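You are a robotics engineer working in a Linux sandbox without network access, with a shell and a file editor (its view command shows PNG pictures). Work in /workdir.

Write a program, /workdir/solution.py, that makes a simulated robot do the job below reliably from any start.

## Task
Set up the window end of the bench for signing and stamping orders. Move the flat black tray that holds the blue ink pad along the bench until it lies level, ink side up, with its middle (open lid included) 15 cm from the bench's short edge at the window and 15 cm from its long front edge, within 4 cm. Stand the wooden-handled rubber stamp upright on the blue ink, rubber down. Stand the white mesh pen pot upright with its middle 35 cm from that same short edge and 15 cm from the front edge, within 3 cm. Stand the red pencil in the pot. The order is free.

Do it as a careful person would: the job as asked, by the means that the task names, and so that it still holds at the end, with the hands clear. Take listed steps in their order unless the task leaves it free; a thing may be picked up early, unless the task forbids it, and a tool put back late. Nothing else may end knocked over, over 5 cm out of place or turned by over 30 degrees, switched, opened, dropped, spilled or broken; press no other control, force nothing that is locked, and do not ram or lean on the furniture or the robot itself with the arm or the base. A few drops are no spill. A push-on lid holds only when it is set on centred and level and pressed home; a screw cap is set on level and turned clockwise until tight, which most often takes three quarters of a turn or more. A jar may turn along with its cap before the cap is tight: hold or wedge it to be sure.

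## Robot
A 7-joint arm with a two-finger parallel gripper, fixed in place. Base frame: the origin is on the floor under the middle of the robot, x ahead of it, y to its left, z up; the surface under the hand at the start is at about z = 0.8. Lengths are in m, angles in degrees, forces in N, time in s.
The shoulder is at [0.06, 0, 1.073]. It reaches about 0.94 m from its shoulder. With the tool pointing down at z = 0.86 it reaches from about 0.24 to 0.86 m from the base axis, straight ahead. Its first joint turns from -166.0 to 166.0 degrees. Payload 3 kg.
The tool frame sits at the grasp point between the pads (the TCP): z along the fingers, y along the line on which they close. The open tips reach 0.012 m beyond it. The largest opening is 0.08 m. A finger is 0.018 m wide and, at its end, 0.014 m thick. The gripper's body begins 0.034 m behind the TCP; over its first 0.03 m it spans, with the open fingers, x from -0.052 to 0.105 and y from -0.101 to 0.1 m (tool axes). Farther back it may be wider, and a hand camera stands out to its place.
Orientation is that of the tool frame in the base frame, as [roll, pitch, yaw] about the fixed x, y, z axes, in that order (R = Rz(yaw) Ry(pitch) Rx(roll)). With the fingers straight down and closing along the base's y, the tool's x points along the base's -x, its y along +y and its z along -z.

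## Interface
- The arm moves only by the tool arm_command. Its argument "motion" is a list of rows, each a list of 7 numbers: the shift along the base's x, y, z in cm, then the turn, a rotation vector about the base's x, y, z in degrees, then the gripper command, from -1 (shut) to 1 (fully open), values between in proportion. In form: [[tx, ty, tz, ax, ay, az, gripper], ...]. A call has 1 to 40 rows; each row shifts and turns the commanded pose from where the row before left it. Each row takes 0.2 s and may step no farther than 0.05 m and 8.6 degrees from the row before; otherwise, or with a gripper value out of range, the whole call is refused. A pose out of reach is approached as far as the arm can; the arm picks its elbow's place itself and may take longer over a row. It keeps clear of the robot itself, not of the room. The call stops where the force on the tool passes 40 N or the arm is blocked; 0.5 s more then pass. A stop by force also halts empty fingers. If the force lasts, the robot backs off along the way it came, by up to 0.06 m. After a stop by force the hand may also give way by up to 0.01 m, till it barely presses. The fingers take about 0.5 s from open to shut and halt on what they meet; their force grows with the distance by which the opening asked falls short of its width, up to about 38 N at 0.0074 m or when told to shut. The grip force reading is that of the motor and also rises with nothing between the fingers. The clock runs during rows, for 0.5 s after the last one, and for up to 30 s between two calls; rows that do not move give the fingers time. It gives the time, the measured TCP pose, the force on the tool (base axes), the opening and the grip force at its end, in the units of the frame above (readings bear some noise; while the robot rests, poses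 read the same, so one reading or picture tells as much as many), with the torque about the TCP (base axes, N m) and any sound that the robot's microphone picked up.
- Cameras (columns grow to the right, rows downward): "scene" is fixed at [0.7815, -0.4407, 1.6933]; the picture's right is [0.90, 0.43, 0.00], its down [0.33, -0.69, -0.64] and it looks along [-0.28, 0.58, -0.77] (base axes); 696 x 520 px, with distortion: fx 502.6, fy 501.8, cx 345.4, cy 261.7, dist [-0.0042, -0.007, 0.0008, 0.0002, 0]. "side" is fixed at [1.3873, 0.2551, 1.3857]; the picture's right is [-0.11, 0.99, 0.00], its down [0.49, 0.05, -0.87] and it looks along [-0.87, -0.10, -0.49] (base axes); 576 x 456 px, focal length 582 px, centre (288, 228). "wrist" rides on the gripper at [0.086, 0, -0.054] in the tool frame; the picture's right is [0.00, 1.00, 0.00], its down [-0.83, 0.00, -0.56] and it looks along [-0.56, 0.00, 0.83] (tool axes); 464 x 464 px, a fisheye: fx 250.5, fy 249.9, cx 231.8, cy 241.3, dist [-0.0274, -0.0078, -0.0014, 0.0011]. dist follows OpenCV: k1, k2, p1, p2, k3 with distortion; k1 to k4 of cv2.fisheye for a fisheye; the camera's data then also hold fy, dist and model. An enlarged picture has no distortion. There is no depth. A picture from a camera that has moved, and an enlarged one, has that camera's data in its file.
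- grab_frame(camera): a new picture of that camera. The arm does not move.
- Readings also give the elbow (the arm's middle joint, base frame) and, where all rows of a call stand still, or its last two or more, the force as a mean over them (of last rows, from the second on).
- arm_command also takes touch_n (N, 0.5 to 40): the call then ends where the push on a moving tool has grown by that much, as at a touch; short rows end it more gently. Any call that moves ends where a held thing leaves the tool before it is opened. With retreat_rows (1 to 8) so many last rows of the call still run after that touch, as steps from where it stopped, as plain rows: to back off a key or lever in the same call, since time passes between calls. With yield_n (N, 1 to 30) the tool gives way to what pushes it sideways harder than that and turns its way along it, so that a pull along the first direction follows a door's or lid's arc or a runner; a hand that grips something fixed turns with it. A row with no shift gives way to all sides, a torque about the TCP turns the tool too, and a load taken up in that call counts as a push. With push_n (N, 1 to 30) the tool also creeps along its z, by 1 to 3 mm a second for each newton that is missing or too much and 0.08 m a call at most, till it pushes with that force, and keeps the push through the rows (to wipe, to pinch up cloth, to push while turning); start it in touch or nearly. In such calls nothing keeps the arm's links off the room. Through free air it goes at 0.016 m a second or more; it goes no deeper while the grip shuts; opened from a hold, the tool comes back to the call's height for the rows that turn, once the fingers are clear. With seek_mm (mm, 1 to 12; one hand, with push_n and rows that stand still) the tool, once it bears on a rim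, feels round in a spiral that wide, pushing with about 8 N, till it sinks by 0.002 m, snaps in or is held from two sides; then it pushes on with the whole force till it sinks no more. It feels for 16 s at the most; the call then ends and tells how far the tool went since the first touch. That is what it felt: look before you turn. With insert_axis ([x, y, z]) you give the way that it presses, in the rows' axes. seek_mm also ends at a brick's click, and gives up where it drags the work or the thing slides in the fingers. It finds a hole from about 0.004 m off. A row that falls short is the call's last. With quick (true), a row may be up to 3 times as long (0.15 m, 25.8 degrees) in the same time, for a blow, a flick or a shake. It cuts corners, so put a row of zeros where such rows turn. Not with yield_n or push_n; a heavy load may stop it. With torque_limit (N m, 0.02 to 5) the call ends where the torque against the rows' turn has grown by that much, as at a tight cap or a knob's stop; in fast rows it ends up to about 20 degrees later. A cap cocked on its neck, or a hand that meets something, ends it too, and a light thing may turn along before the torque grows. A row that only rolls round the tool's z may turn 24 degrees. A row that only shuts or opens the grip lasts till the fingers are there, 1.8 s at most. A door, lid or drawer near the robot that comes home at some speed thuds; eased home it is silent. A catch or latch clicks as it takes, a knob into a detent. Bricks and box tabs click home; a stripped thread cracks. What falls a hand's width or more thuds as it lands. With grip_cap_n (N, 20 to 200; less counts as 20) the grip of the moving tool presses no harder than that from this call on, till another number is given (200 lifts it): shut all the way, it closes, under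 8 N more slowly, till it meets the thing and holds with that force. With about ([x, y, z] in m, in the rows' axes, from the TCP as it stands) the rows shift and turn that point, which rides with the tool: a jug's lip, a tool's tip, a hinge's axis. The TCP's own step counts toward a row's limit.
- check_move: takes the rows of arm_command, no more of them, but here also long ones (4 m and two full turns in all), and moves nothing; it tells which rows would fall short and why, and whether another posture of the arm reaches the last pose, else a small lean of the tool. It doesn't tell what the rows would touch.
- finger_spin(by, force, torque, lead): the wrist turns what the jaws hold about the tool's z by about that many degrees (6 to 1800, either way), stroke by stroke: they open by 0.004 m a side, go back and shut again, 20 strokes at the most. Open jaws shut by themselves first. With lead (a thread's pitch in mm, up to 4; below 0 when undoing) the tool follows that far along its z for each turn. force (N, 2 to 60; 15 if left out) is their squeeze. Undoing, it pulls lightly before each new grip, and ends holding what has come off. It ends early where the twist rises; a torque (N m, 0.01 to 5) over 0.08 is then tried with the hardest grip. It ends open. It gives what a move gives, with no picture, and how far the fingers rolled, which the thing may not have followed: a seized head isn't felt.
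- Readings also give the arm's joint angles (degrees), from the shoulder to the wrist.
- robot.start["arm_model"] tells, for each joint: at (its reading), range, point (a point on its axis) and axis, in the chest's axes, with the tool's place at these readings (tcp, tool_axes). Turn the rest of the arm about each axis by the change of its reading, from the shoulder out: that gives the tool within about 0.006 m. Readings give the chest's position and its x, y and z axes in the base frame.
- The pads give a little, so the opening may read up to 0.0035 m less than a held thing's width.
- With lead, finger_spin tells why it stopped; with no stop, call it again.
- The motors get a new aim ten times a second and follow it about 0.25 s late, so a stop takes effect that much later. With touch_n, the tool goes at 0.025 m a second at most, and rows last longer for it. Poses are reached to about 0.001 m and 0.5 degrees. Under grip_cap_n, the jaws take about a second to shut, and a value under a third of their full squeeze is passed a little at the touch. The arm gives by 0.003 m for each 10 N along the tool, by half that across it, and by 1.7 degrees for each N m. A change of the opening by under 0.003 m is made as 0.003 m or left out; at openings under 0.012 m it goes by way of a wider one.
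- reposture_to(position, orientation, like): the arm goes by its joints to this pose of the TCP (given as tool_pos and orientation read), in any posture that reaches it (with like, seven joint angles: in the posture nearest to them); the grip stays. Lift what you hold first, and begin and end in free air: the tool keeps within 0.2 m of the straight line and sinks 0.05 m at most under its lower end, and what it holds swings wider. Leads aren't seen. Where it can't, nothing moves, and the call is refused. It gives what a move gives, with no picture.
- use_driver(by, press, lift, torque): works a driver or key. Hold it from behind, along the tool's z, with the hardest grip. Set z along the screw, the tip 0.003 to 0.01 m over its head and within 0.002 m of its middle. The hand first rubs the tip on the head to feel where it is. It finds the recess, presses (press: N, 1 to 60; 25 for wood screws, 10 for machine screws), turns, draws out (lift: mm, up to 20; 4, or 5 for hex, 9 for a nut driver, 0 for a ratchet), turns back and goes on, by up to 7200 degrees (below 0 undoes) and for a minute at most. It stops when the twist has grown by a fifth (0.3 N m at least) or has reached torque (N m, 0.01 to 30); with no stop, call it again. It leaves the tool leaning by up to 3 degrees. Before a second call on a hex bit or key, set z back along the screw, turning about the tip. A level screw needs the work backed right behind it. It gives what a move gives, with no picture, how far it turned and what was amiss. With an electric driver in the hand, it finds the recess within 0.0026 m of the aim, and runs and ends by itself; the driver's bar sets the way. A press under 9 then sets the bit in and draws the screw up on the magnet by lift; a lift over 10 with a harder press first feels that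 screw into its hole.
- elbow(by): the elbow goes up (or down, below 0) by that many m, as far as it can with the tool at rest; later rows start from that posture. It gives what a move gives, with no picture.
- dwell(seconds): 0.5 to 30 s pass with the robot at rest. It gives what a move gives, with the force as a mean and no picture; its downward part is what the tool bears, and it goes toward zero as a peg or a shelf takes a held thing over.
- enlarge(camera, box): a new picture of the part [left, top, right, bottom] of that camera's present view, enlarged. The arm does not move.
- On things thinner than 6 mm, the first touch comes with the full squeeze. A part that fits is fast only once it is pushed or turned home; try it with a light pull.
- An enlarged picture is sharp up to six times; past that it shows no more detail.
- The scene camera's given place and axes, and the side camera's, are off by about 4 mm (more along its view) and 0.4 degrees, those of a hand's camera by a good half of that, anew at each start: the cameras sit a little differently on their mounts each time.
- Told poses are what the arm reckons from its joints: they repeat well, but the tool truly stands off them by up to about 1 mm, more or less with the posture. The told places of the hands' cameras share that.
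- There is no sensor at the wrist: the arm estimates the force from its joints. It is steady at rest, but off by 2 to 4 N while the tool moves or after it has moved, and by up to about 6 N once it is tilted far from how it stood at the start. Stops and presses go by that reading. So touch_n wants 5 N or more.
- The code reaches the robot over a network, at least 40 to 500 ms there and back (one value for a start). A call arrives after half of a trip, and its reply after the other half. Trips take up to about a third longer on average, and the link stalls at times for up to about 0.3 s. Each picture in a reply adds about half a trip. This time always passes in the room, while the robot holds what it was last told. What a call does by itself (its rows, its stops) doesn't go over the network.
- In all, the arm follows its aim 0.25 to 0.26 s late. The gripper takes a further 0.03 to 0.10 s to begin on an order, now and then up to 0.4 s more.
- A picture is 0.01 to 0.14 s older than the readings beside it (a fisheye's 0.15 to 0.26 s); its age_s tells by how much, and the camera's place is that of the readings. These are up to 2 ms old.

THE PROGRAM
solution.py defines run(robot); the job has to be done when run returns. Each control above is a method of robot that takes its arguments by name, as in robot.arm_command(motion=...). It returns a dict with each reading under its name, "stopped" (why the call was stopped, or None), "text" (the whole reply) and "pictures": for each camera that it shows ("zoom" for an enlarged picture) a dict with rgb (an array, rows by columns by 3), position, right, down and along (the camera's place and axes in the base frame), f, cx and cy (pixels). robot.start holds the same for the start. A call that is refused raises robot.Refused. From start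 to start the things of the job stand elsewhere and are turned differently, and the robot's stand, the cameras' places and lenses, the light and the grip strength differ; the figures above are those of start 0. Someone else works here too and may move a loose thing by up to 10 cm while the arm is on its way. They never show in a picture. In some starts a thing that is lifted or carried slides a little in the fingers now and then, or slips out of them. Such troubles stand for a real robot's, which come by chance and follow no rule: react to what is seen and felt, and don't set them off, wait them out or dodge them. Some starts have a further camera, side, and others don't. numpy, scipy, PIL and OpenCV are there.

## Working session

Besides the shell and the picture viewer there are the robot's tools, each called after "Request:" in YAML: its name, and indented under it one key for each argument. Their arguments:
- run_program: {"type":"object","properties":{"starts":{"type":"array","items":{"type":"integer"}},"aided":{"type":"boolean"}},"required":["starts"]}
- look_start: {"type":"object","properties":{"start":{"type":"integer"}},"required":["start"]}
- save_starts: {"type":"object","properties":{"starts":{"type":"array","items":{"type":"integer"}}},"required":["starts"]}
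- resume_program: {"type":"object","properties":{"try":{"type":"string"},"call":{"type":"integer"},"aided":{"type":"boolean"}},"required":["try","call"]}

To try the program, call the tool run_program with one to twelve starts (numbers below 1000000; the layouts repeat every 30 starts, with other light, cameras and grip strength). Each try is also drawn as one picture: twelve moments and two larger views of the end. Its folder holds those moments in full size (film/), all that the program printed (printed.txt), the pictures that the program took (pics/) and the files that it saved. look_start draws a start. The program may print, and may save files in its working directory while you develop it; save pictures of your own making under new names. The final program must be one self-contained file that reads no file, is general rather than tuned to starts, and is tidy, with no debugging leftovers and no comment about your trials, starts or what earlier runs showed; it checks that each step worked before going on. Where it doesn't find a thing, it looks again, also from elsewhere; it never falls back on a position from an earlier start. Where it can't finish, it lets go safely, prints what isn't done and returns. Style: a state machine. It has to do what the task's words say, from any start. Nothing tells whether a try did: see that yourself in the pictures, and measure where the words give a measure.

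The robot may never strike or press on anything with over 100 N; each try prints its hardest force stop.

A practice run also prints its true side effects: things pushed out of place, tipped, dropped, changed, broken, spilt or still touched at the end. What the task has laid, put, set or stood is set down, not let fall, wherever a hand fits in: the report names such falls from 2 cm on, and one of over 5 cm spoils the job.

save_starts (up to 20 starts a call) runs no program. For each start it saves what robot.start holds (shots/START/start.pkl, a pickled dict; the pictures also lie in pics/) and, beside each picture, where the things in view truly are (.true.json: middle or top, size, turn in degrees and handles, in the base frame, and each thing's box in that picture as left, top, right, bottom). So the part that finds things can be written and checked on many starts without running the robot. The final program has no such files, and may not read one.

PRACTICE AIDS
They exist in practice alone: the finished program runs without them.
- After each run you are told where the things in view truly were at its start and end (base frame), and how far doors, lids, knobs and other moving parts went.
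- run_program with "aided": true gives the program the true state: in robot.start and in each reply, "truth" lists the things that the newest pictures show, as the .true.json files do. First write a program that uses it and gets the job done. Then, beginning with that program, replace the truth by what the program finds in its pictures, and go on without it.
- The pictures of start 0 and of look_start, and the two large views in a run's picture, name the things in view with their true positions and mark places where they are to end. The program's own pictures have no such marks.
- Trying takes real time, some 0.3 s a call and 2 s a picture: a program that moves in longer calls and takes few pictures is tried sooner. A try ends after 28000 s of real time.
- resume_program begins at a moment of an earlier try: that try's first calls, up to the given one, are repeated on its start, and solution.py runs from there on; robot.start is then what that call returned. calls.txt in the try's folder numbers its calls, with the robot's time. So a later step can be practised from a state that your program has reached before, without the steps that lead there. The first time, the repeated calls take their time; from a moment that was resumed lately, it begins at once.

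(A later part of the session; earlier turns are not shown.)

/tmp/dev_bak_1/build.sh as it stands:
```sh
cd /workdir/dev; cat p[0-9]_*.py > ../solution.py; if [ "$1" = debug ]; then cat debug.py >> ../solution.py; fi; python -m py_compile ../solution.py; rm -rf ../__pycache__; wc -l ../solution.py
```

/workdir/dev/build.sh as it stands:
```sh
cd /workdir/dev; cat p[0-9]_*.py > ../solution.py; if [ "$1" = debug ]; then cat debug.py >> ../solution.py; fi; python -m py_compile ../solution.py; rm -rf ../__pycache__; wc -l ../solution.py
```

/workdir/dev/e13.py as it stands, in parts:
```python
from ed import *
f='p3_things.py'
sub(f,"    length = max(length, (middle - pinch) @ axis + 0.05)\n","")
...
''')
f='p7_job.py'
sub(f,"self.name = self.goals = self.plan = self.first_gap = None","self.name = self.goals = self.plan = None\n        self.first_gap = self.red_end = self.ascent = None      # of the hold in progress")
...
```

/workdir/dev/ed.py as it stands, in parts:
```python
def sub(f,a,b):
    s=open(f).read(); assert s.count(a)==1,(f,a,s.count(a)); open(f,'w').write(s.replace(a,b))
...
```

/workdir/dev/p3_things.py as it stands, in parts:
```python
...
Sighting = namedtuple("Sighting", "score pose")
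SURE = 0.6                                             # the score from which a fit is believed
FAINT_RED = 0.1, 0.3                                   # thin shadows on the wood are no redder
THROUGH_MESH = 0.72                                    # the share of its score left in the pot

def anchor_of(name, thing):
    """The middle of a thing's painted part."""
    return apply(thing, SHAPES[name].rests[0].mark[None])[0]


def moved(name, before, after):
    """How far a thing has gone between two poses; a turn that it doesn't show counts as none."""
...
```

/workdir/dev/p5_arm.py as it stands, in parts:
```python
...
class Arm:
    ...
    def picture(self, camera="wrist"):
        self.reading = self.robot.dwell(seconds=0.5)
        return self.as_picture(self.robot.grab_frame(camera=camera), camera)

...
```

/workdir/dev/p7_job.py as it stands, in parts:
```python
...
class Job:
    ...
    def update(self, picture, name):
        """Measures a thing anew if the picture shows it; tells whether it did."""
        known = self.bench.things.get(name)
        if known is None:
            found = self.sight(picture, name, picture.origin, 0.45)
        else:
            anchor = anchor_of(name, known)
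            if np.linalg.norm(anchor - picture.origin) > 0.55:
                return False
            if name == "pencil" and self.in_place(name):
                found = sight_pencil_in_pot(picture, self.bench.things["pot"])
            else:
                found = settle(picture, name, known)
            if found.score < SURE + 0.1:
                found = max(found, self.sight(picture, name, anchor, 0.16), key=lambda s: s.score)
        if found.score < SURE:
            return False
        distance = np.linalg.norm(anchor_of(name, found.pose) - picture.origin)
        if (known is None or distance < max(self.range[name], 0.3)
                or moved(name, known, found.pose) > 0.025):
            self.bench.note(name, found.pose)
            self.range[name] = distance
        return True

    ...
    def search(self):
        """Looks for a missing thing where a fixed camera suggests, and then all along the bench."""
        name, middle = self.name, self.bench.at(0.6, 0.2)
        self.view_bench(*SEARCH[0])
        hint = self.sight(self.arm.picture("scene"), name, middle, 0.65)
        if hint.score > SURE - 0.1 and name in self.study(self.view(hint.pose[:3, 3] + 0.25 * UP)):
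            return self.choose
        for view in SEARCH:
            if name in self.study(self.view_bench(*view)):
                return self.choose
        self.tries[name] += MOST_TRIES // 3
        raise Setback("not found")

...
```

```bash
cd /workdir/dev && cat p4*.py p5*.py p6*.py; cat res.py; cat debug.py
```

```text
# ---------------------------------------------------------------- free room

class Bench:
    """The bench's frame, a map of the fixed clutter on it, and the things as last seen.

    A cell of the map counts as taken until some picture has shown bare wood through it.
    """

    CELL, START = 0.005, -0.1
    LAYERS = ((0.015, 0.035), (0.11, 0.15))            # probed at a height, taken to reach another

    def __init__(self, frame, free_spots):
        self.frame, self.inverse = frame, np.linalg.inv(frame)
        self.grid = level_grid(frame, np.arange(self.START, 1.5, self.CELL),
                               np.arange(self.START, 0.7, self.CELL))
        self.free = np.zeros((len(self.LAYERS), *self.grid.shape[:2]), bool)
        self.free[:, :, self.local(self.grid[0])[:, 1] < 0.02] = True
        for spot in free_spots:
            self.free[:, np.linalg.norm(self.grid - self.at(*spot), axis=-1) < 0.13] = True
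        self.things = {}
        self._gaps = None

    def at(self, along, across, height=0.0):
        return apply(self.frame, np.array([[along, across, height]]))[0]

    def local(self, points):
        return points @ self.inverse[:3, :3].T + self.inverse[:3, 3]

    def carve(self, picture):
        for free, (height, _) in zip(self.free, self.LAYERS):
            bare, seen = picture.sample(self.grid + height * UP, "bare", "open")
            free |= cv2.morphologyEx(np.uint8(bare * seen > 0.6), cv2.MORPH_OPEN,
                                     np.ones((3, 3))) > 0
        self._gaps = None

    def note(self, name, thing):
        """Records a thing's pose; no fixed clutter can be where it stands."""
        self.things[name] = thing
        for free, (height, _) in zip(self.free, self.LAYERS):
            free |= self.distance_to(name, self.grid + min(height, 0.09) * UP) < 0.015
        self._gaps = None

    def riders(self, name):
        """The things that rest on or in a thing."""
        level = self.things[name][2, 3] + 0.004
        return [n for n, thing in self.things.items() if n != name and thing[2, 3] > level + 0.001
                and self.distance_to(name, np.append(thing[:2, 3], level)) < 0]

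    def shift(self, name, thing):
        """Moves a thing, and with it what it carries."""
        change = thing @ np.linalg.inv(self.things[name])
        for n in [name, *self.riders(name)]:
            self.things[n] = change @ self.things[n]

    def distance_to(self, name, points):
        inverse = np.linalg.inv(self.things[name])
        points = points @ inverse[:3, :3].T + inverse[:3, 3]
        if name == "pot":
            return prism_distance(np.hypot(points[..., 0], points[..., 1]) - POT_RADIUS,
                                  np.abs(points[..., 2] - POT_HEIGHT / 2) - POT_HEIGHT / 2)
        return np.min([box_distance(points, *box) for box in SHAPES[name].boxes], axis=0)

    def room(self, points, skip=()):
        """The distance from points to the wall, the clutter and the things not skipped."""
        if self._gaps is None:
            taken = [ndimage.binary_opening(~free, np.ones((3, 3))) for free in self.free]
            self._gaps = [self.CELL * (ndimage.distance_transform_edt(~t)
                                       - ndimage.distance_transform_edt(t)) for t in taken]
        along, across, height = np.moveaxis(self.local(points), -1, 0)
        cell = tuple(np.clip(np.round((v - self.START) / self.CELL).astype(int), 0, n - 1)
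                     for v, n in zip((along, across), self.grid.shape))
        room = along.copy()
        for gaps, (_, top) in zip(self._gaps, self.LAYERS):
            room = np.minimum(room, prism_distance(gaps[cell] - self.CELL / 2, height - top))
        for name, thing in self.things.items():
            if name not in skip:
                close = np.abs(points - thing[:3, 3]).max(-1) < 0.15
                room[close] = np.minimum(room[close], self.distance_to(name, points[close]))
        return room

    def hand_room(self, tools, gap, skip=()):
        """The least room around the hand at each of several poses."""
        fingers = apply(tools, box_points(finger_boxes(gap), 0.03))
        body = apply(tools, HAND_POINTS)
        return np.min([self.room(fingers, skip).min(-1), self.room(body, skip).min(-1),
                       body[..., 2].min(-1) - BENCH_Z + 0.005], axis=0)

    def thing_room(self, name, poses, skip=()):
        """The least room around a thing, and what it carries, at each of several poses."""
        load = [name, *(n for n in self.riders(name) if n not in skip)]
        points = np.vstack([apply(np.linalg.inv(self.things[name]) @ self.things[n],
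                                  box_points(SHAPES[n].boxes, 0.02)) for n in load])
        return self.room(apply(poses, points), (*load, *skip)).min(-1)


# ---------------------------------------------------------------- the arm

OPEN = 0.08
TOUCH_N = 6
GENTLE_GRIP_N, FULL_GRIP_N = 20, 200


class Setback(Exception):
    """A step did not go as planned."""


def fingers_down(at, camera_heading):
    return pose(at, x=180, z=camera_heading)


def backed(tools, by):
    return shifted(tools, -by * tools[..., :3, 2])


def turn_between(start, end):
    """The shorter turn about the vertical that lines up the closing axes of two tool poses."""
    return wrap(heading(end[:3, 1]) - heading(start[:3, 1]))


def line(start, end, turn=None, step=0.04):
    """The poses after start on a straight way to end, which turns so far about the vertical."""
    turn = turn_between(start, end) if turn is None else turn
    shift = end[:3, 3] - start[:3, 3]
    tip = Rotation.from_matrix((pose(z=-turn) @ end)[:3, :3] @ start[:3, :3].T).as_rotvec()
    count = 1 + int(max(np.linalg.norm(shift) / step,
                        (abs(turn) + np.degrees(np.linalg.norm(tip))) / 7))
    share = np.arange(1, count + 1)[:, None] / count
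    turns = Rotation.from_rotvec(share * np.radians(turn) * UP) * Rotation.from_rotvec(share * tip)
    poses = np.tile(np.eye(4), (count, 1, 1))
    poses[:, :3, :3] = turns.as_matrix() @ start[:3, :3]
    poses[:, :3, 3] = start[:3, 3] + share * shift
    return poses


class Chain:
    """The arm's kinematics, solved with the elbow straight above the line to the wrist."""

    def __init__(self, start):
        model = start["arm_model"]
        chest, origin = np.array(start["chest axes"]), np.array(start["chest position"])
        self.zero, self.limits = np.array(model["at"]), np.array(model["range"])
        self.points = model["point"] @ chest + origin
        self.axes = np.array([unit(axis) for axis in model["axis"] @ chest])
        self.tcp = model["tcp"] @ chest + origin
        self.turned = Rotation.from_matrix((model["tool_axes"] @ chest).T).as_matrix()
        self.shoulder = self.points[0]

    def _forward(self, joints):
        turn, shift = np.tile(np.eye(3), (len(joints), 1, 1)), np.zeros((len(joints), 3))
        axes, points = [], []
        for angles, axis, point in zip((joints - self.zero).T, self.axes, self.points):
            axes.append(turn @ axis)
            points.append(turn @ point + shift)
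            turn = turn @ Rotation.from_rotvec(np.outer(angles, axis), degrees=True).as_matrix()
            shift = points[-1] - turn @ point
        return turn @ self.tcp + shift, turn @ self.turned, np.stack(axes, 1), np.stack(points, 1)

    def solve(self, tools):
        """The joint angles for poses, and by how much they miss."""
        places, turns = tools[:, :3, 3], tools[:, :3, :3]
        joints = np.tile([0.0, 20, 0, 115, 0, 45, 0], (len(tools), 1))
        joints[:, 0] = heading((places - 0.2 * turns[:, :, 2] - self.shoulder).T)
        left = np.swapaxes(self._forward(joints)[1], 1, 2) @ turns
        joints[:, 6] = heading([left[:, 0, 0] + left[:, 1, 1], left[:, 1, 0] - left[:, 0, 1]])
        for _ in range(16):
            tcp, turned, axes, points = self._forward(joints)
            askew = Rotation.from_matrix(turns @ np.swapaxes(turned, 1, 2)).as_rotvec()
            miss = np.concatenate([3 * (places - tcp), askew], 1)
            effect = np.concatenate([3 * np.cross(axes, tcp[:, None] - points), axes], 2)
            effect[:, 2] = 0
            change = effect @ np.linalg.solve(
                np.swapaxes(effect, 1, 2) @ effect + 2e-3 * np.eye(6), miss[..., None])
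            change /= np.maximum(1, np.abs(change).max(1, keepdims=True) / 0.35)
            joints += np.degrees(change[..., 0])
        middle = self.limits[6].mean()
        joints[:, 6] = middle + wrap(joints[:, 6] - middle)
        return joints, np.linalg.norm(miss, axis=1)

    def strain(self, tools):
        """How hard poses are on the arm (infinite out of reach), and their joint angles."""
        joints, miss = self.solve(tools)
        spare = np.minimum(joints - self.limits[:, 0], self.limits[:, 1] - joints)
        cost = (2 * ramp(spare[:, 6], 45, 8) ** 3 + 0.4 * ramp(joints[:, 5], 22, 0) ** 2
                + 0.4 * ramp(joints[:, 3], 50, 30) + 0.3 * ramp(np.abs(joints[:, 4]), 50, 100))
        reached = (miss < 0.004) & (spare.min(1) > 6) & (joints[:, 3] > 30)
        return np.where(reached, cost, np.inf), joints

    @staticmethod
    def wrist_turn(start, end, from_joints, to_joints):
        """The turn between two poses that keeps the last joint within its range."""
        change = to_joints - from_joints
        short = turn_between(start, end)
        return short + 360 * np.round((change[0] - change[6] - short) / 360)


class Arm:
    """The robot's controls, in terms of tool poses."""

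    def __init__(self, robot):
        self.robot, self.reading, self.chain = robot, robot.start, Chain(robot.start)
        self.grip = 1.0

    @property
    def tool(self):
        roll, pitch, yaw = self.reading["orientation"]
        return pose(self.reading["tool_pos"], x=roll, y=pitch, z=yaw)

    @property
    def gap(self):
        return self.reading["finger_gap"]

    def _rows(self, poses):
        poses = np.concatenate([self.tool[None], poses])
        turns = Rotation.from_matrix(poses[1:, :3, :3] @ np.swapaxes(poses[:-1, :3, :3], 1, 2))
        return np.column_stack([100 * np.diff(poses[:, :3, 3], axis=0),
                                turns.as_rotvec(degrees=True),
                                np.full(len(turns), self.grip)]).tolist()

    def follow(self, poses, step=0.04, slack=0.008):
        poses = np.concatenate([line(a, b, step=step) for a, b in zip([self.tool, *poses], poses)])
        for first in range(0, len(poses), 40):
            self.reading = self.robot.arm_command(motion=self._rows(poses[first:first + 40]))
            if self.reading["stopped"]:
                raise Setback(self.reading["stopped"])
        if np.linalg.norm(self.tool[:3, 3] - poses[-1, :3, 3]) > slack:
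            raise Setback("the arm fell short")

    def move(self, end, turn=None, step=0.04, slack=0.008):
        self.follow(line(self.tool, end, turn, step), slack=slack)

    def feel_to(self, end, step=0.003):
        """Goes slowly toward a pose until something is touched; gives the way that is left."""
        self.reading = self.robot.arm_command(
            motion=self._rows(line(self.tool, end, step=step)[:40]), touch_n=TOUCH_N)
        return np.linalg.norm(self.tool[:3, 3] - end[:3, 3])

    def back_off(self, by):
        """Draws the fingers straight back, as far as the arm can."""
        self.move(backed(self.tool, by), step=0.02, slack=by)

    def swing_to(self, end):
        """Moves through free air, turning the way that the wrist can."""
        joints = self.chain.solve(np.array([self.tool, end]))[0]
        joints[0, 6] += 360 * np.round((self.reading["joint angles"][6] - joints[0, 6]) / 360)
        self.move(end, Chain.wrist_turn(self.tool, end, *joints), slack=0.05)

    def centre_elbow(self):
        if abs(self.reading["joint angles"][2]) > 25:
            joints = self.chain.solve(self.tool[None])[0][0]
            self.reading = self.robot.reposture_to(
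                position=self.reading["tool_pos"], orientation=self.reading["orientation"],
                like=joints.tolist())

    def open_to(self, width, force=FULL_GRIP_N):
        self.grip = min(width, OPEN) / 0.04 - 1
        self.reading = self.robot.arm_command(motion=[[0, 0, 0, 0, 0, 0, self.grip]],
                                              grip_cap_n=force)

    def picture(self, camera="wrist"):
        self.reading = self.robot.dwell(seconds=0.5)
        return self.as_picture(self.robot.grab_frame(camera=camera), camera)

    def as_picture(self, reply, camera):
        data = reply["pictures"][camera]
        return Picture(data, self.tool, self.gap) if camera == "wrist" else Picture(data)


# ---------------------------------------------------------------- grasps and routes

# opening, shut: the gaps asked before and at the grasp.  held: the gaps that show a good hold.
# lift: the height at which it is carried.  felt: whether the fingers go down to what it lies on.
# beyond: how far below its goal it is let down if no touch is felt.
Handling = namedtuple("Handling", "opening shut held lift felt beyond")
HANDLING = {
    "tray": Handling(0.030, 0.0, (0.0008, 0.007), 0.0, True, 0.0),
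    "stamp": Handling(0.078, 0.021, (0.024, 0.066), 0.033, False, 0.025),
    "pot": Handling(0.030, 0.0, (0.0015, 0.010), 0.025, False, 0.025),
    "pencil": Handling(0.060, 0.0, (0.003, 0.010), 0.028, True, 0.001),
}
HOVER, NEAR = 0.11, 0.05                               # how far from a grasp the hand stops to look
ROOMY, TIGHT = 0.011, -0.002                           # the room that a plan should and must have

# A grasp is the tool's pose in the thing's frame as the fingers come down, and once they are shut.
Grasp = namedtuple("Grasp", "pick hold cost")
# A goal is a pose for the thing and the way (a vector) from there to where it is let down from.
Goal = namedtuple("Goal", "pose approach cost")
# A plan without a route rakes the thing to its goal with open fingers.
Plan = namedtuple("Plan", "cost room grasp goal route")


def tray_grasps():
    """Pinches of the open lid's wall, best with the ink in the camera's view."""
    walls = [((x, y), 90) for x in (-0.054, 0.054) for y in (0.02, 0.036, 0.052)]
    walls += [((x, 0.071), 0) for x in (-0.03, 0, 0.03)]
    for (at, yaw), flip in itertools.product(walls, (0, 180)):
        tool = fingers_down((*at, LID_FLOOR + TIP + 0.001), yaw + flip)
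        yield Grasp(tool, tool, 0.15 * (yaw == 0) + 0.1 * (flip == 0) + abs(at[1] - 0.036))


def stamp_grasps():
    """Holds on the knob, deep enough to outlast a small slide; square across it if it lies.

    One that lies can also be fetched out of a tight place by the ends of its block.
    """
    for yaw, pitch, roll in itertools.product(range(0, 360, 15), (-90, *range(-45, 46, 15), 90),
                                              (-20, 0, 20)):
        tool = backed(pose(KNOB_Z * UP, x=180 + roll, y=pitch, z=yaw), -0.006 * (abs(pitch) < 45))
< truncated lines 310-331 >
...):
    """Holds near one end, leaning toward the other, and holds that only serve to fetch it out.

    Where room is short the hand comes down off-centre, and the closing fingers draw it in.
    """
    for end, back, lean, flip, aside in itertools.product(
            (0, 180), (0.055, 0.042, 0, -0.05), (0, 12, 22, 32), (0, 180), (0, -0.011, 0.011)):
        if lean < 30 or not aside:
            spot, hand = pose(z=end) @ pose((-back, 0, 0)), on_the_wood(-lean) @ pose(z=flip)
            cost = (min(8 * (0.055 - back), 0.15) + abs(lean - 22) / 300 + flip / 450
                    + 16 * abs(aside))
            yield Grasp(spot @ pose((0, aside, 0)) @ hand, spot @ hand, cost)


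def pencil_rakes():
    """The open fingers set down side by side behind the pencil, to draw it toward its y."""
    for lean, flip, along in itertools.product((0, 15, 30, 42), (0, 180), (0, -0.025, 0.025)):
        angle, spare = np.radians(lean), 0.005
        hand = on_the_wood(lean)
        behind = (0.009 + PENCIL_RADIUS + spare) / np.cos(angle) - hand[2, 3] * np.tan(angle)
        tool = pose((along, -behind, 0), z=90) @ hand @ pose(z=flip)
        yield Grasp(tool, shifted(tool, (0, spare / np.cos(angle), 0)), 4 * abs(along))


GRASPS = {"tray": list(tray_grasps()), "stamp": list(stamp_grasps()),
          "pot": list(pot_grasps()), "pencil": list(pencil_grasps())}
RAKES = list(pencil_rakes())


def crowding(room):
    return np.exp(-np.maximum(room, -0.03) / 0.009)


def hand_tilt(tools):
    return 180 - tilt(tools)


class Planner:
    """Chooses a grasp, a goal and a low route between them that leave the most room."""

    def __init__(self, bench, chain):
        self.bench, self.chain = bench, chain
        self.mishaps = []               # tool poses at which a step failed, to be shunned

    def _rate(self, name, tools, skip):
        """Cost, room and joint angles of opening the hand at poses and coming or going there."""
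        cost, room = np.full(len(tools), np.inf), np.full(len(tools), -1.0)
        joints = np.zeros((len(tools), 7))
        fingers = apply(tools, box_points(finger_boxes(HANDLING[name].opening), 1))
        fit = np.flatnonzero((hand_tilt(tools) < 56) & (fingers[..., 2].min(1) > BENCH_Z))
        if len(fit):
            strain, joints[fit] = self.chain.strain(tools[fit])
            strain = np.maximum(strain, self.chain.strain(backed(tools[fit], HOVER))[0])
            fit, strain = fit[np.isfinite(strain)], strain[np.isfinite(strain)]
        if len(fit):
            room[fit] = np.min([self.bench.hand_room(backed(tools[fit], by), HANDLING[name].opening,
                                                     skip) for by in (0, NEAR)], axis=0)
            cost[fit] = strain + crowding(room[fit]) + (hand_tilt(tools[fit]) / 90) ** 2
        for mishap in self.mishaps:
            cost += 0.3 * (np.abs(tools - mishap).max((1, 2)) < 0.1)
        return cost, room, joints

    def pick(self, name, goals, skip=()):
        """The best plan for taking a thing from where it rests to one of the goals, or None."""
        grasps = GRASPS[name]
        tools = self.bench.things[name] @ np.array([grasp.pick for grasp in grasps])
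        cost, room, joints = self._rate(name, tools, (name, *skip))
        cost += [grasp.cost for grasp in grasps]
        best = [i for i in np.argsort(cost)[:max(16, 300 // len(goals))] if np.isfinite(cost[i])]
        return self._onward(name, goals, skip,
                            [(tools[i], grasps[i], cost[i], room[i], joints[i]) for i in best])

    def carry(self, name, tool, grasp, goals):
        """The best plan for a thing that is already in the hand, or None."""
        joints = self.chain.solve(tool[None])[0][0]
        return self._onward(name, goals, (), [(tool, grasp, 0, 1, joints)])

    def rakes(self):
        """For each side and length of stroke, the best plan for raking the pencil sideways."""
        pencil, skip = self.bench.things["pencil"], ("pencil",)
        for side, stroke in itertools.product((0, 180), (0.05, 0.085)):
            turn = pose(z=side)
            stages = np.array([pencil @ turn @ pose((0, far, 0)) @ turn
                               for far in np.linspace(0, stroke, 4)])
            picks = turn @ np.array([rake.pick for rake in RAKES])
            costs, rooms, _ = zip(*[self._rate("pencil", stage @ picks, skip) for stage in stages])
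            cost = np.max(costs, axis=0) + [rake.cost for rake in RAKES]
            i = np.argmin(cost)
            ends = self.bench.local(apply(stages[-1], corners(*SHAPES["pencil"].boxes[0])))
            room = min(np.min(rooms, axis=0)[i], ends[:, 1].min() - 0.03,
                       self.bench.thing_room("pencil", stages[1:]).min())
            if np.isfinite(cost[i]):
                grasp = Grasp(picks[i], turn @ RAKES[i].hold, RAKES[i].cost)
                yield Plan(cost[i], room, grasp, Goal(stages[-1], 0 * UP, 0), None)

    def _onward(self, name, goals, skip, starts):
        """Pairs starts with goals, and looks for routes for the best pairs that differ enough."""
        pairs = list(itertools.product(starts, goals))
        if not pairs:
            return None
        ends = np.array([goal.pose @ start[1].hold for start, goal in pairs])
        options = []
        for ((tool, grasp, cost, room, joints), goal), end, end_cost, end_room, end_joints in zip(
                pairs, ends, *self._rate(name, ends, (name, *self.bench.riders(name), *skip))):
            if np.isfinite(end_cost):
                turn = Chain.wrist_turn(tool, end, joints, end_joints)
                cost += end_cost + goal.cost + abs(turn) / 900
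                draft = Plan(cost, min(room, end_room), grasp, goal, None)
                options.append((draft, tool, end, turn))
        best, tried = None, []
        for plan, tool, end, turn in sorted(options, key=lambda option: option[0].cost):
            if len(tried) >= 12 or best and plan.cost > best.cost - 0.05:
                break
            mark = np.append([tool, end], turn / 90)
            if all(np.abs(mark - other).max() > 0.4 for other in tried):
                tried.append(mark)
                cost, room, route = self._route(name, tool, plan.grasp.hold,
                                                shifted(end, plan.goal.approach), turn, skip)
                if plan.cost + cost < (best.cost if best else np.inf):
                    best = plan._replace(cost=plan.cost + cost, room=min(plan.room, room),
                                         route=route)
        return best

    @staticmethod
    def _routes(first, last, turn):
        """Ways from first to last, each with its detour: level at first, then rising to tip."""
        way = (last - first)[:3, 3] * [1, 1, 0]
        length = np.linalg.norm(way) + 1e-6
        along = way / length
        if np.abs(spun(first, turn) - last)[:3, :3].max() < 0.5:
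            drafts = [(line(first, last, turn, 0.025), [], 0)]
        else:
            high = shifted(last, -along * min(length, 0.14))
            drafts = []
            for early in (1, 0):
                low = shifted(spun(first, early * turn), along * max(length - 0.24, 0))
                drafts.append((line(first, low, early * turn, 0.025),
                               [line(low, high, (1 - early) * turn, 0.025),
                                line(high, last, step=0.025)], (1 - early) * 0.3))
        bends = [(0, 0.5, 0.5)]
        if length > 0.15:
            bends += [(far, a, b) for far in (0.035, -0.035, 0.07, -0.07, 0.11, -0.11)
                      for a, b in ((0.2, 0.2), (0.5, 0.5), (0.8, 0.8), (0.2, 0.7))]
        for (far, a, b), (level, rest, cost) in itertools.product(bends, drafts):
            if len(level) > 4 or not far:
                share = np.linspace(0, 1, len(level) + 1)[1:]
                aside = np.interp(share, (0, a, b, 1), (0, far, far, 0))
                bent = shifted(level, np.outer(aside, np.cross(UP, along)))
                yield np.concatenate([first[None], bent, *rest]), cost + abs(far)

    def _route(self, name, tool, hold, last, turn, skip):
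        """Cost, room and tool poses of the best way for a held thing."""
        lowest = apply(tool @ np.linalg.inv(hold), box_points(SHAPES[name].boxes, 1))[:, 2].min()
        rise = 0 if name == "tray" else max(BENCH_Z + HANDLING[name].lift - lowest, 0)
        best = np.inf, -1, None
        for route, detour in self._routes(shifted(tool, rise * UP), last, turn):
            if detour < best[0] - 0.1:
                room = self.room_along(name, route, hold, skip)
                cost = (crowding(room).max() + crowding(room).mean()) / 2 + detour
                if name != "tray":
                    across = self.bench.local((route @ np.linalg.inv(hold))[:, :3, 3])[:, 1]
                    cost += 0.8 * ramp(across, 0.16, 0.04).mean()
                if cost < best[0]:
                    best = cost, room.min(), route
        cost, room, route = best
        strain, joints = self.chain.strain(route)
        smooth = np.abs(np.diff(joints, axis=0)).max() < 45
        return cost + strain.max() / 2 if smooth else np.inf, room, route

    @staticmethod
    def lane(name, plan):
        """The low points that hand and thing pass through on a plan's route."""
        things = plan.route @ np.linalg.inv(plan.grasp.hold)
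        points = np.concatenate([apply(plan.route, HAND_POINTS),
                                 apply(things, box_points(SHAPES[name].boxes, 0.02))], axis=1)
        return points[points[..., 2] < BENCH_Z + 0.12]

    def room_along(self, name, route, hold, skip=()):
        """The room for hand and thing along a route; where it starts tight, only a loss counts."""
        things = route @ np.linalg.inv(hold)
        room = self.bench.thing_room(name, things, skip)
        if room[0] < ROOMY:
            gone = np.linalg.norm(things[:, :3, 3] - things[0, :3, 3], axis=1)
            room += (ROOMY + 0.003 - room[0]) * ramp(gone, 0.12, 0.06)
        inside = self.bench.local(things[:, :3, 3])[:, 1]
        inside -= min(inside[0], 0.07) - 0.03
        hand = self.bench.hand_room(route, HANDLING[name].held[1],
                                    (name, *self.bench.riders(name), *skip))
        return np.min([room, inside, hand], axis=0)
import sys,glob,re,os
for run in sorted(glob.glob(f'/workdir/runs/{sys.argv[1]}_*'),key=lambda d:int(d.split('start')[1])):
    f=run+'/dbg.txt'
    if not os.path.exists(f): print(run,open(run+'/printed.txt').read()[-600:]); continue
    print('==',os.path.basename(run)); L=open(f).read().split('\n'); last=''
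    for l in L:
        if re.match(r'\d+ \w+ ',l): last=l.split()[0]
        m=re.search(r'nominal err (\[.*\])',l)
        if re.match(r'[a-z_]+ \(',l) or 'sound' in l or (m and max(map(abs,eval(m.group(1))))>5) or (len(sys.argv)>2 and ('plan ' in l and 'make_' not in l or 'edge' in l)) or l.startswith(('Not','END')): print('  ',last,l.strip()[:130])


import pickle as _pk, time as _tm
_NM={'tray':'ink pad','stamp':'rubber stamp','pot':'pen pot','pencil':'pencil'}
_LOG=[]; _J={}; _print=print; _TXT=[]
def print(*a):
    t=' '.join(map(str,a)); _TXT.append(t)
    if t.startswith(('Done','Not done','END')): _print(t)
class _Robot:
    def __init__(s,r): s.r=r; s.start=r.start; s.Refused=r.Refused; s.n=0; s.truth={}; s.keep(r.start,'start')
    def keep(s,x,name):
        for t in x.get('truth',[]) or []:
            if 'centre' in t: s.truth[t['name']]=dict(t,n=s.n)
        if x.get('pictures'):
            j=_J.get('job')
            _LOG.append(dict(n=s.n,state=_J.get('state'),name=j and j.name,truth=x.get('truth'),tool=j and j.arm.tool,gap=j and j.arm.gap,cams={c:{k:v for k,v in p.items() if k!='rgb'} for c,p in x['pictures'].items()},
               things=j and j.bench and dict(j.bench.things),frame=j and j.bench and j.bench.frame,grasp=j and j.plan and j.plan.grasp.hold))
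    def __getattr__(s,k):
        f=getattr(s.r,k)
        def g(**a):
            s.n+=1; x=f(**a); s.keep(x,k)
            if k=='reposture_to' or x.get('stopped') and 'touch_n' not in a: print('    ',s.n,k,x.get('stopped'),x['joint angles'])
            if x.get('text') and 'sound' in x['text'].lower(): print('    ',s.n,[l for l in x['text'].split('\n') if 'sound' in l.lower()])
            return x
        return g
def _err(name,p):
    r=_J['robot']; t=r.truth.get(_NM[name])
    if not t or t['n']!=r.n: return ''
    c=apply(p,np.array([[0,0,dict(tray=.008,stamp=.039,pot=.049,pencil=0)[name]]]))[0]
    return f" err {np.round((c-t['centre'])*1000).astype(int).tolist()}"
def _wrap():
    fe=globals()['find_edge']
    def f(*a):
        r=fe(*a); print(f'   edge {r[0]:.3f} n{len(a[0])}'); return r
    globals()['find_edge']=f
    sh=Bench.shift
    def g(s,name,p):
        sh(s,name,p)
        if _J['state']=='carry': print(f'   held gap {_J["job"].arm.gap:.4f} nominal{_err(name,p)}')
    Bench.shift=g
    nt=Bench.note
    def h(s,name,p):
        old=s.things.get(name); nt(s,name,p)
        if old is None or moved(name,old,p)>0.008: print(f'   {name} at {s.local(p[:3,3]).round(3).tolist()} tilt {tilt(p):.0f}{_err(name,p)}')
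    Bench.note=h
    fs=Job.follow_swing
    def fs2(s,p):
        a=s.red_end; r=fs(s,p)
        if r: print(f'swing (pencil): {a} -> {s.red_end}')
        return r
    Job.follow_swing=fs2
    ft=Arm.feel_to
    def k(s,e,*a):
        r=ft(s,e,*a); print(f'   feel left {r*1000:.1f} z {s.tool[2,3]:.4f} f {s.reading["wrist_force"]}'); return r
    Arm.feel_to=k
    import functools
    for n in 'find_bench survey choose search inspect make_plan approach rake grasp carry place review recover check finish'.split():
        def w(fn):
            @functools.wraps(fn)
            def m(s):
                _J['state']=fn.__name__; t=_tm.process_time()
                if fn.__name__ not in('choose','carry'): print(f"{_J['robot'].n} {fn.__name__} {s.name} t={s.arm.reading['t']:.0f} j={np.round(s.arm.reading['joint angles']).astype(int).tolist()}")
                r=fn(s)
                if fn.__name__=='make_plan': p=s.plan; print(f'   plan {s.name} cost {p.cost:.2f} room {p.room*1000:.0f} to {s.bench.local(p.goal.pose[:3,3]).round(2).tolist()} tilt {hand_tilt(s.bench.things[s.name]@p.grasp.pick):.0f}/{hand_tilt(p.goal.pose@p.grasp.hold):.0f} n {'RAKE' if p.route is None else len(p.route)} cpu {_tm.process_time()-t:.1f}')
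                return r
            return m
        setattr(Job,n,w(getattr(Job,n)))
def run(robot):
    if 'job' not in _J: _wrap()
    _LOG.clear(); _J.clear(); r=_J['robot']=_Robot(robot); j=_J['job']=Job(r)
    try: j.run()
    finally:
        _pk.dump(dict(log=_LOG,frame=j.bench and j.bench.frame,things=j.bench and j.bench.things,free=j.bench and np.packbits(j.bench.free)),open('log.pkl','wb'))
        print('END t',j.arm.reading['t'],'tries',dict(j.tries),'cpu',round(_tm.process_time()))
        open('dbg.txt','w').write('\n'.join(_TXT)+'\n'); _TXT.clear()
```

```bash
cd /workdir/dev && cat ed.py && cat > e14.py <<'EOF'
from ed import *
sub('p7_job.py', """        if found.score < SURE:
            return False
        distance = np.linalg.norm(anchor_of(name, found.pose) - picture.origin)
""", """        if found.score < SURE:
            return (known is not None and found.score > LIKELY
                    and moved(name, known, found.pose) < 0.006)
        distance = np.linalg.norm(anchor_of(name, found.pose) - picture.origin)
""")
sub('p7_job.py', "if hint.score > SURE - 0.1 and name in", "if hint.score > LIKELY and name in")
sub('p3_things.py', """SURE = 0.6                                             # the score from which a fit is believed
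""", """SURE = 0.6                                             # the score from which a fit is believed
LIKELY = 0.5                                           # enough where the thing is known to be
""")
EOF
python e14.py && sh build.sh debug
```

```text
def sub(f,a,b):
    s=open(f).read(); assert s.count(a)==1,(f,a,s.count(a)); open(f,'w').write(s.replace(a,b))
def between(f,a,b,new):
    s=open(f).read(); i=s.index(a); j=s.index(b,i) if b else len(s); open(f,'w').write(s[:i]+new+s[j:])
1716 ../solution.py
```

Request:
run_program:
  starts: [107,90,91,92,93,95,96,97]
  aided: true

```text
start 107: the program ran to its end; ended at 312 s after 240 calls; force stops 0; side effects: none; picture: runs/028_start107/film.png
truly, at the start (base frame, m): ink pad middle [0.616, 0.076, 0.808], turned -53.0 degrees; bench left end top [0.325, 0.523, 0.8], turned -45.0 degrees; rubber stamp middle [0.51, 0.175, 0.839], turned 89.0 degrees; ink pad top [0.587, 0.054, 0.814], turned -53.0 degrees; pen pot middle [0.707, 0.184, 0.849], turned -45.0 degrees; pencil middle [0.914, 0.042, 0.804], turned -50.0 degrees
truly, at the end (base frame, m): ink pad middle [0.249, 0.56, 0.808], turned 75.0 degrees; bench left end top [0.325, 0.523, 0.8], turned -45.0 degrees; rubber stamp middle [0.29, 0.551, 0.853], turned 75.0 degrees; ink pad top [0.284, 0.551, 0.814], turned 75.0 degrees; pen pot middle [0.396, 0.418, 0.849], turned -43.0 degrees; pencil middle [0.385, 0.428, 0.875], turned -42.0 degrees; measuring jug middle [0.438, 0.792, 0.872], turned 155.0 degrees; wooden clapper middle [0.587, 0.757, 0.822], turned 48.0 degrees
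truly, parts that move: water mist bottle trigger turns from 0 (shut) to 20 (open) degrees: -0 at the start, -0 to -0 on the way, -0 at the end
Done.
END t 312.0 tries {'stamp': 2, 'tray': 2, 'pot': 1, 'pencil': 2} cpu 33

start 90: the program ran to its end; ended at 389 s after 243 calls; force stops 0; side effects: none; picture: runs/028_start90/film.png
truly, at the start (base frame, m): ink pad middle [0.475, 0.217, 0.808], turned 157.0 degrees; bench left end top [0.29, 0.488, 0.8], turned -45.0 degrees; rubber stamp middle [0.362, 0.327, 0.839], turned 142.0 degrees; ink pad top [0.489, 0.25, 0.814], turned 157.0 degrees; pen pot middle [0.653, 0.19, 0.849], turned -35.0 degrees; pencil middle [0.787, -0.061, 0.804], turned 171.0 degrees
truly, at the end (base frame, m): ink pad middle [0.215, 0.53, 0.808], turned 150.0 degrees; bench left end top [0.29, 0.488, 0.8], turned -45.0 degrees; rubber stamp middle [0.231, 0.564, 0.853], turned 148.0 degrees; ink pad top [0.233, 0.561, 0.814], turned 150.0 degrees; pen pot middle [0.356, 0.391, 0.849], turned -37.0 degrees; pencil middle [0.35, 0.405, 0.875], turned -66.0 degrees; measuring jug middle [0.403, 0.757, 0.872], turned 155.0 degrees; wooden clapper middle [0.551, 0.721, 0.822], turned 48.0 degrees
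truly, parts that move: water mist bottle trigger turns from 0 (shut) to 20 (open) degrees: -0 at the start, -0 to -0 on the way, -0 at the end; spray button slides from 0 (shut) to 5 (open) mm: -0 at the start, -0 to -0 on the way, -0 at the end
Done.
END t 388.4 tries {'stamp': 3, 'tray': 1, 'pot': 1, 'pencil': 4} cpu 29

start 91: the program ran to its end; ended at 285 s after 168 calls; force stops 1, the hardest at 40 N; side effects: none; picture: runs/028_start91/film.png
truly, at the start (base frame, m): ink pad middle [0.521, 0.266, 0.808], turned 23.0 degrees; bench left end top [0.29, 0.559, 0.8], turned -45.0 degrees; rubber stamp middle [0.371, 0.356, 0.839], turned -13.0 degrees; ink pad top [0.535, 0.233, 0.814], turned 23.0 degrees; pen pot middle [0.597, 0.095, 0.849], turned -77.0 degrees; pencil middle [0.727, -0.057, 0.804], turned 150.0 degrees
truly, at the end (base frame, m): ink pad middle [0.222, 0.599, 0.808], turned 90.0 degrees; bench left end top [0.29, 0.559, 0.8], turned -45.0 degrees; rubber stamp middle [0.257, 0.601, 0.853], turned 90.0 degrees; ink pad top [0.258, 0.6, 0.814], turned 90.0 degrees; pen pot middle [0.365, 0.456, 0.849], turned -75.0 degrees; pencil middle [0.354, 0.469, 0.876], turned 139.0 degrees; measuring jug middle [0.403, 0.827, 0.872], turned 155.0 degrees; wooden clapper middle [0.552, 0.792, 0.822], turned 48.0 degrees
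truly, parts that move: water mist bottle trigger turns from 0 (shut) to 20 (open) degrees: -0 at the start, -0 to -0 on the way, -0 at the end; spray button slides from 0 (shut) to 5 (open) mm: -0 at the start, -0 to -0 on the way, -0 at the end; steam burst button slides from 0 (shut) to 5 (open) mm: -0 at the start, -0 to -0 on the way, -0 at the end
Done.
END t 284.2 tries {'stamp': 1, 'tray': 1, 'pot': 1, 'pencil': 1} cpu 26

start 92: the program ran to its end; ended at 285 s after 182 calls; force stops 0; side effects: none; picture: runs/028_start92/film.png
truly, at the start (base frame, m): ink pad middle [0.521, 0.375, 0.808], turned -51.0 degrees; bench left end top [0.325, 0.594, 0.8], turned -45.0 degrees; rubber stamp middle [0.363, 0.412, 0.839], turned -119.0 degrees; ink pad top [0.493, 0.353, 0.814], turned -51.0 degrees; pen pot middle [0.589, 0.194, 0.849], turned 156.0 degrees; pencil middle [0.911, 0.077, 0.804], turned -121.0 degrees
truly, at the end (base frame, m): ink pad middle [0.252, 0.633, 0.808], turned 105.0 degrees; bench left end top [0.325, 0.594, 0.8], turned -45.0 degrees; rubber stamp middle [0.288, 0.644, 0.853], turned -75.0 degrees; ink pad top [0.287, 0.643, 0.814], turned 105.0 degrees; pen pot middle [0.396, 0.491, 0.849], turned 157.0 degrees; pencil middle [0.407, 0.479, 0.876], turned -41.0 degrees; measuring jug middle [0.438, 0.863, 0.872], turned 155.0 degrees; wooden clapper middle [0.587, 0.827, 0.822], turned 48.0 degrees
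truly, parts that move: water mist bottle trigger turns from 0 (shut) to 20 (open) degrees: -0 at the start, -0 to -0 on the way, -0 at the end
Done.
END t 284.9 tries {'tray': 2, 'stamp': 1, 'pot': 1, 'pencil': 1} cpu 22

start 93: the program ran to its end; ended at 239 s after 171 calls; force stops 0; side effects: none; picture: runs/028_start93/film.png
truly, at the start (base frame, m): ink pad middle [0.503, 0.188, 0.808], turned -139.0 degrees; bench left end top [0.325, 0.523, 0.8], turned -45.0 degrees; rubber stamp middle [0.462, 0.33, 0.839], turned 57.0 degrees; ink pad top [0.479, 0.215, 0.814], turned -139.0 degrees; pen pot middle [0.754, -0.028, 0.849], turned 141.0 degrees; pencil middle [0.901, -0.052, 0.804], turned 125.0 degrees
truly, at the end (base frame, m): ink pad middle [0.254, 0.565, 0.808], turned -105.0 degrees; bench left end top [0.325, 0.523, 0.8], turned -45.0 degrees; rubber stamp middle [0.223, 0.576, 0.853], turned 75.0 degrees; ink pad top [0.219, 0.575, 0.814], turned -105.0 degrees; pen pot middle [0.399, 0.423, 0.849], turned 137.0 degrees; pencil middle [0.384, 0.429, 0.876], turned 162.0 degrees; measuring jug middle [0.438, 0.792, 0.872], turned 155.0 degrees; wooden clapper middle [0.587, 0.757, 0.822], turned 48.0 degrees
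truly, parts that move: water mist bottle trigger turns from 0 (shut) to 20 (open) degrees: -0 at the start, -0 to -0 on the way, -0 at the end
Done.
END t 238.7 tries {'stamp': 1, 'tray': 1, 'pot': 1, 'pencil': 1} cpu 25

start 95: the program ran to its end; ended at 226 s after 171 calls; force stops 0; side effects: none; picture: runs/028_start95/film.png
truly, at the start (base frame, m): ink pad middle [0.594, 0.205, 0.808], turned 135.0 degrees; bench left end top [0.36, 0.488, 0.8], turned -45.0 degrees; rubber stamp middle [0.457, 0.489, 0.839], turned -71.0 degrees; ink pad top [0.62, 0.231, 0.814], turned 135.0 degrees; pen pot middle [0.674, 0.101, 0.849], turned 40.0 degrees; pencil middle [0.74, 0.009, 0.804], turned -154.0 degrees
truly, at the end (base frame, m): ink pad middle [0.285, 0.527, 0.808], turned -150.0 degrees; bench left end top [0.36, 0.488, 0.8], turned -45.0 degrees; rubber stamp middle [0.27, 0.562, 0.853], turned -151.0 degrees; ink pad top [0.267, 0.558, 0.814], turned -150.0 degrees; pen pot middle [0.429, 0.379, 0.849], turned 36.0 degrees; pencil middle [0.421, 0.393, 0.875], turned -61.0 degrees; measuring jug middle [0.473, 0.757, 0.872], turned 155.0 degrees; wooden clapper middle [0.622, 0.721, 0.822], turned 48.0 degrees
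truly, parts that move: water mist bottle trigger turns from 0 (shut) to 20 (open) degrees: -0 at the start, -0 to -0 on the way, -0 at the end
Done.
END t 226.0 tries {'tray': 1, 'stamp': 1, 'pot': 1, 'pencil': 1} cpu 19

start 96: the program ran to its end; ended at 305 s after 180 calls; force stops 0; side effects: none; picture: runs/028_start96/film.png
truly, at the start (base frame, m): ink pad middle [0.503, 0.274, 0.808], turned 4.0 degrees; bench left end top [0.36, 0.488, 0.8], turned -45.0 degrees; rubber stamp middle [0.394, 0.467, 0.839], turned 41.0 degrees; ink pad top [0.506, 0.238, 0.814], turned 4.0 degrees; pen pot middle [0.689, 0.161, 0.849], turned 30.0 degrees; pencil middle [0.684, 0.01, 0.804], turned 122.0 degrees
truly, at the end (base frame, m): ink pad middle [0.293, 0.527, 0.808], turned 45.0 degrees; bench left end top [0.36, 0.488, 0.8], turned -45.0 degrees; rubber stamp middle [0.321, 0.504, 0.853], turned 42.0 degrees; ink pad top [0.319, 0.502, 0.814], turned 45.0 degrees; pen pot middle [0.438, 0.382, 0.849], turned 28.0 degrees; pencil middle [0.43, 0.396, 0.876], turned 119.0 degrees; measuring jug middle [0.473, 0.757, 0.872], turned 155.0 degrees; wooden clapper middle [0.622, 0.721, 0.822], turned 48.0 degrees
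truly, parts that move: water mist bottle trigger turns from 0 (shut) to 20 (open) degrees: -0 at the start, -0 to -0 on the way, -0 at the end
Done.
END t 304.1 tries {'stamp': 1, 'tray': 1, 'pot': 2, 'pencil': 1} cpu 28

start 97: the program ran to its end; ended at 237 s after 176 calls; force stops 0; side effects: none; picture: runs/028_start97/film.png
truly, at the start (base frame, m): ink pad middle [0.544, 0.305, 0.808], turned -22.0 degrees; bench left end top [0.36, 0.559, 0.8], turned -45.0 degrees; rubber stamp middle [0.542, 0.513, 0.839], turned -3.0 degrees; ink pad top [0.531, 0.272, 0.814], turned -22.0 degrees; pen pot middle [0.648, 0.17, 0.849], turned -51.0 degrees; pencil middle [0.82, 0.048, 0.804], turned 67.0 degrees
truly, at the end (base frame, m): ink pad middle [0.291, 0.6, 0.808], turned -75.0 degrees; bench left end top [0.36, 0.559, 0.8], turned -45.0 degrees; rubber stamp middle [0.257, 0.59, 0.853], turned 106.0 degrees; ink pad top [0.256, 0.591, 0.814], turned -75.0 degrees; pen pot middle [0.432, 0.458, 0.849], turned -54.0 degrees; pencil middle [0.447, 0.462, 0.875], turned -162.0 degrees; measuring jug middle [0.473, 0.828, 0.872], turned 155.0 degrees; wooden clapper middle [0.622, 0.792, 0.822], turned 48.0 degrees
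truly, parts that move: water mist bottle trigger turns from 0 (shut) to 20 (open) degrees: -0 at the start, -0 to -0 on the way, -0 at the end
Done.
END t 236.8 tries {'tray': 1, 'stamp': 1, 'pot': 1, 'pencil': 1} cpu 16
```

```bash
cd /workdir/dev && python res.py 028; cat ../runs/028_start91/dbg.txt | cut -c1-170 | head -90
```

```text
== 028_start90
   40 carry (stamp): stopped in row 6: the held thing left the tool; the commanded pose is now the measured one
   161 carry (pencil): stopped in row 7: the held thing left the tool; the commanded pose is now the measured one
   185 approach (pencil): it has moved
   243 END t 388.4 tries {'stamp': 3, 'tray': 1, 'pot': 1, 'pencil': 4} cpu 29
== 028_start91
   168 END t 284.2 tries {'stamp': 1, 'tray': 1, 'pot': 1, 'pencil': 1} cpu 26
== 028_start92
   33 approach (tray): it is not under the hand
   182 END t 284.9 tries {'tray': 2, 'stamp': 1, 'pot': 1, 'pencil': 1} cpu 22
== 028_start93
   171 END t 238.7 tries {'stamp': 1, 'tray': 1, 'pot': 1, 'pencil': 1} cpu 25
== 028_start95
   41 held gap 0.0019 nominal err [-2, -6, 1]
   171 END t 226.0 tries {'tray': 1, 'stamp': 1, 'pot': 1, 'pencil': 1} cpu 19
== 028_start96
   103 grasp (pot): the fingers met something on the way down
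   180 END t 304.1 tries {'stamp': 1, 'tray': 1, 'pot': 2, 'pencil': 1} cpu 28
== 028_start97
   176 END t 236.8 tries {'tray': 1, 'stamp': 1, 'pot': 1, 'pencil': 1} cpu 16
== 028_start107
   65 approach (tray): it has moved
   240 END t 312.0 tries {'stamp': 2, 'tray': 2, 'pot': 1, 'pencil': 2} cpu 33
0 find_bench None t=0 j=[18, -18, 2, 128, 0, 70, 20]
   edge 0.222 n5
     13 reposture_to None [65.6, -12.5, 1.8, 128.2, 0.2, 64.1, 22.2]
   edge 0.145 n3
   edge 0.000 n3
   edge 0.139 n3
   edge 0.223 n3
   tray at [0.597, 0.123, 0.0] tilt 0 err [-1, 0, 0]
   pot at [0.772, 0.055, 0.0] tilt 0 err [-1, -1, 0]
   pencil at [0.987, 0.043, 0.004] tilt 0 err [14, -9, 0]
   stamp at [0.426, 0.083, 0.0] tilt 0 err [-1, 2, 0]
18 survey None t=23 j=[62, 0, -1, 110, 0, 70, 16]
30 inspect tray t=46 j=[14, 20, -13, 91, 4, 70, -10]
33 make_plan tray t=51 j=[29, 1, 1, 126, 0, 54, -1]
   plan stamp cost 0.41 room 17 to [0.63, 0.11, 0.01] tilt 0/0 n 10 cpu 6.7
33 approach stamp t=51 j=[29, 1, 1, 126, 0, 54, -1]
41 grasp stamp t=70 j=[40, 3, 9, 142, -1, 34, -71]
   feel left 0.8 z 0.8563 f [0.0, 0.8, -1.8]
   held gap 0.0300 nominal err [0, 0, 0]
   held gap 0.0300 nominal err [0, 0, 0]
51 place stamp t=86 j=[22, 13, 4, 132, -1, 35, -130]
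   feel left 0.3 z 0.8781 f [-0.1, 1.0, -1.0]
   feel left 25.5 z 0.8705 f [0.4, 0.8, 0.4]
55 review stamp t=94 j=[23, 4, 3, 128, 0, 48, -132]
   stamp at [0.63, 0.112, 0.014] tilt 0 err [0, 1, 0]
58 inspect tray t=96 j=[23, 4, 3, 128, 0, 48, -131]
62 make_plan tray t=104 j=[25, 1, 5, 126, 0, 54, 0]
   plan tray cost 0.16 room 25 to [0.15, 0.15, 0.0] tilt 0/0 n 17 cpu 0.2
62 approach tray t=104 j=[25, 1, 5, 126, 0, 54, 0]
70 grasp tray t=116 j=[28, 10, 6, 140, -2, 29, -76]
   feel left 5.0 z 0.8160 f [-0.8, -0.1, 1.3]
   held gap 0.0020 nominal err [0, 1, 0]
   held gap 0.0020 nominal err [0, 0, 0]
   held gap 0.0020 nominal err [-1, 1, 0]
84 place tray t=137 j=[53, 29, 23, 124, -22, 31, -88]
86 review tray t=141 j=[47, 16, 31, 124, -12, 43, -95]
   tray at [0.152, 0.15, 0.0] tilt 0 err [1, -1, 0]
89 inspect pot t=144 j=[47, 16, 31, 124, -11, 43, -95]
     91 reposture_to None [75.2, 5.9, 1.9, 120.5, 0.0, 53.7, -103.1]
94 make_plan pot t=155 j=[32, 3, -23, 124, 1, 54, -1]
   plan pot cost 0.20 room 30 to [0.35, 0.15, 0.0] tilt 0/0 n 19 cpu 1.2
94 approach pot t=155 j=[32, 3, -23, 124, 1, 54, -1]
102 grasp pot t=167 j=[31, 5, -20, 135, 3, 40, -81]
   feel left 0.7 z 0.8847 f [-0.3, 0.1, -0.8]
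   held gap 0.0030 nominal err [1, 0, 1]
   held gap 0.0030 nominal err [2, 0, 0]
   held gap 0.0030 nominal err [2, 0, 1]
115 place pot t=187 j=[66, 11, -6, 131, 2, 38, -31]
   feel left 0.1 z 0.8919 f [0.6, 0.3, -2.1]
   feel left 25.7 z 0.8847 f [0.3, -0.1, -0.6]
119 review pot t=195 j=[64, 2, -4, 128, 0, 50, -30]
   pot at [0.348, 0.15, 0.0] tilt 0 err [1, 2, 0]
122 inspect pencil t=198 j=[64, 2, -4, 128, 0, 50, -30]
     125 reposture_to None [-4.8, 24.3, -0.1, 92.5, 0.3, 63.4, -0.1]
127 make_plan pencil t=207 j=[-5, 24, 0, 92, 0, 63, 0]
   plan pencil cost 1.25 room 24 to [0.33, 0.15, 0.08] tilt 22/44 n 33 cpu 0.8
127 approach pencil t=207 j=[-5, 24, 0, 92, 0, 63, 0]
135 grasp pencil t=221 j=[-8, 24, 4, 126, -46, 15, -112]
   feel left 6.3 z 0.8147 f [-0.8, -0.7, -1.6]
   held gap 0.0060 nominal err [-3, 1, -1]
   held gap 0.0060 nominal err [-3, 1, 0]
   held gap 0.0060 nominal err [-3, 2, 0]
   held gap 0.0055 nominal err [0, 0, 2]
153 place pencil t=251 j=[19, 5, 32, 121, 48, 64, -114]
   feel left 1.2 z 0.9981 f [2.3, 0.8, 1.7]
   feel left 1.2 z 0.9475 f [2.2, 0.6, 2.2]
   feel left 1.3 z 0.9396 f [0.9, 1.3, 6.0]
158 review pencil t=267 j=[13, 10, 27, 119, 42, 68, -122]
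   pencil at [0.332, 0.15, 0.073] tilt 52 err [-4, 3, -3]
161 check pencil t=270 j=[13, 10, 27, 120, 42, 68, -122]
     162 reposture_to None [37.0, 8.9, 2.1, 119.0, 46.0, 70.1, -124.2]
   pencil at [0.339, 0.151, 0.074] tilt 52 err [2, -2, -2]
168 finish None t=284 j=[48, 3, 14, 117, -1, 60, 97]
Done.
END t 284.2 tries {'stamp': 1, 'tray': 1, 'pot': 1, 'pencil': 1} cpu 26
```

```bash
cd /workdir/runs/028_start91 && ls; grep -n -i "stop" calls.txt | cut -c1-260; cat printed.txt | head; sed -n 68,76p calls.txt | cut -c1-250
```

```text
calls.txt
dbg.txt
film
film.png
log.pkl
pics
printed.txt
solution.py
Done.
END t 284.2 tries {'stamp': 1, 'tray': 1, 'pot': 1, 'pencil': 1} cpu 26
68 114.6 s arm_command
69 115.9 s dwell
70 116.2 s grab_frame
71 117.5 s arm_command
72 121.4 s arm_command
73 122.5 s arm_command
74 123.7 s arm_command
75 124.7 s arm_command
76 125.7 s arm_command
```

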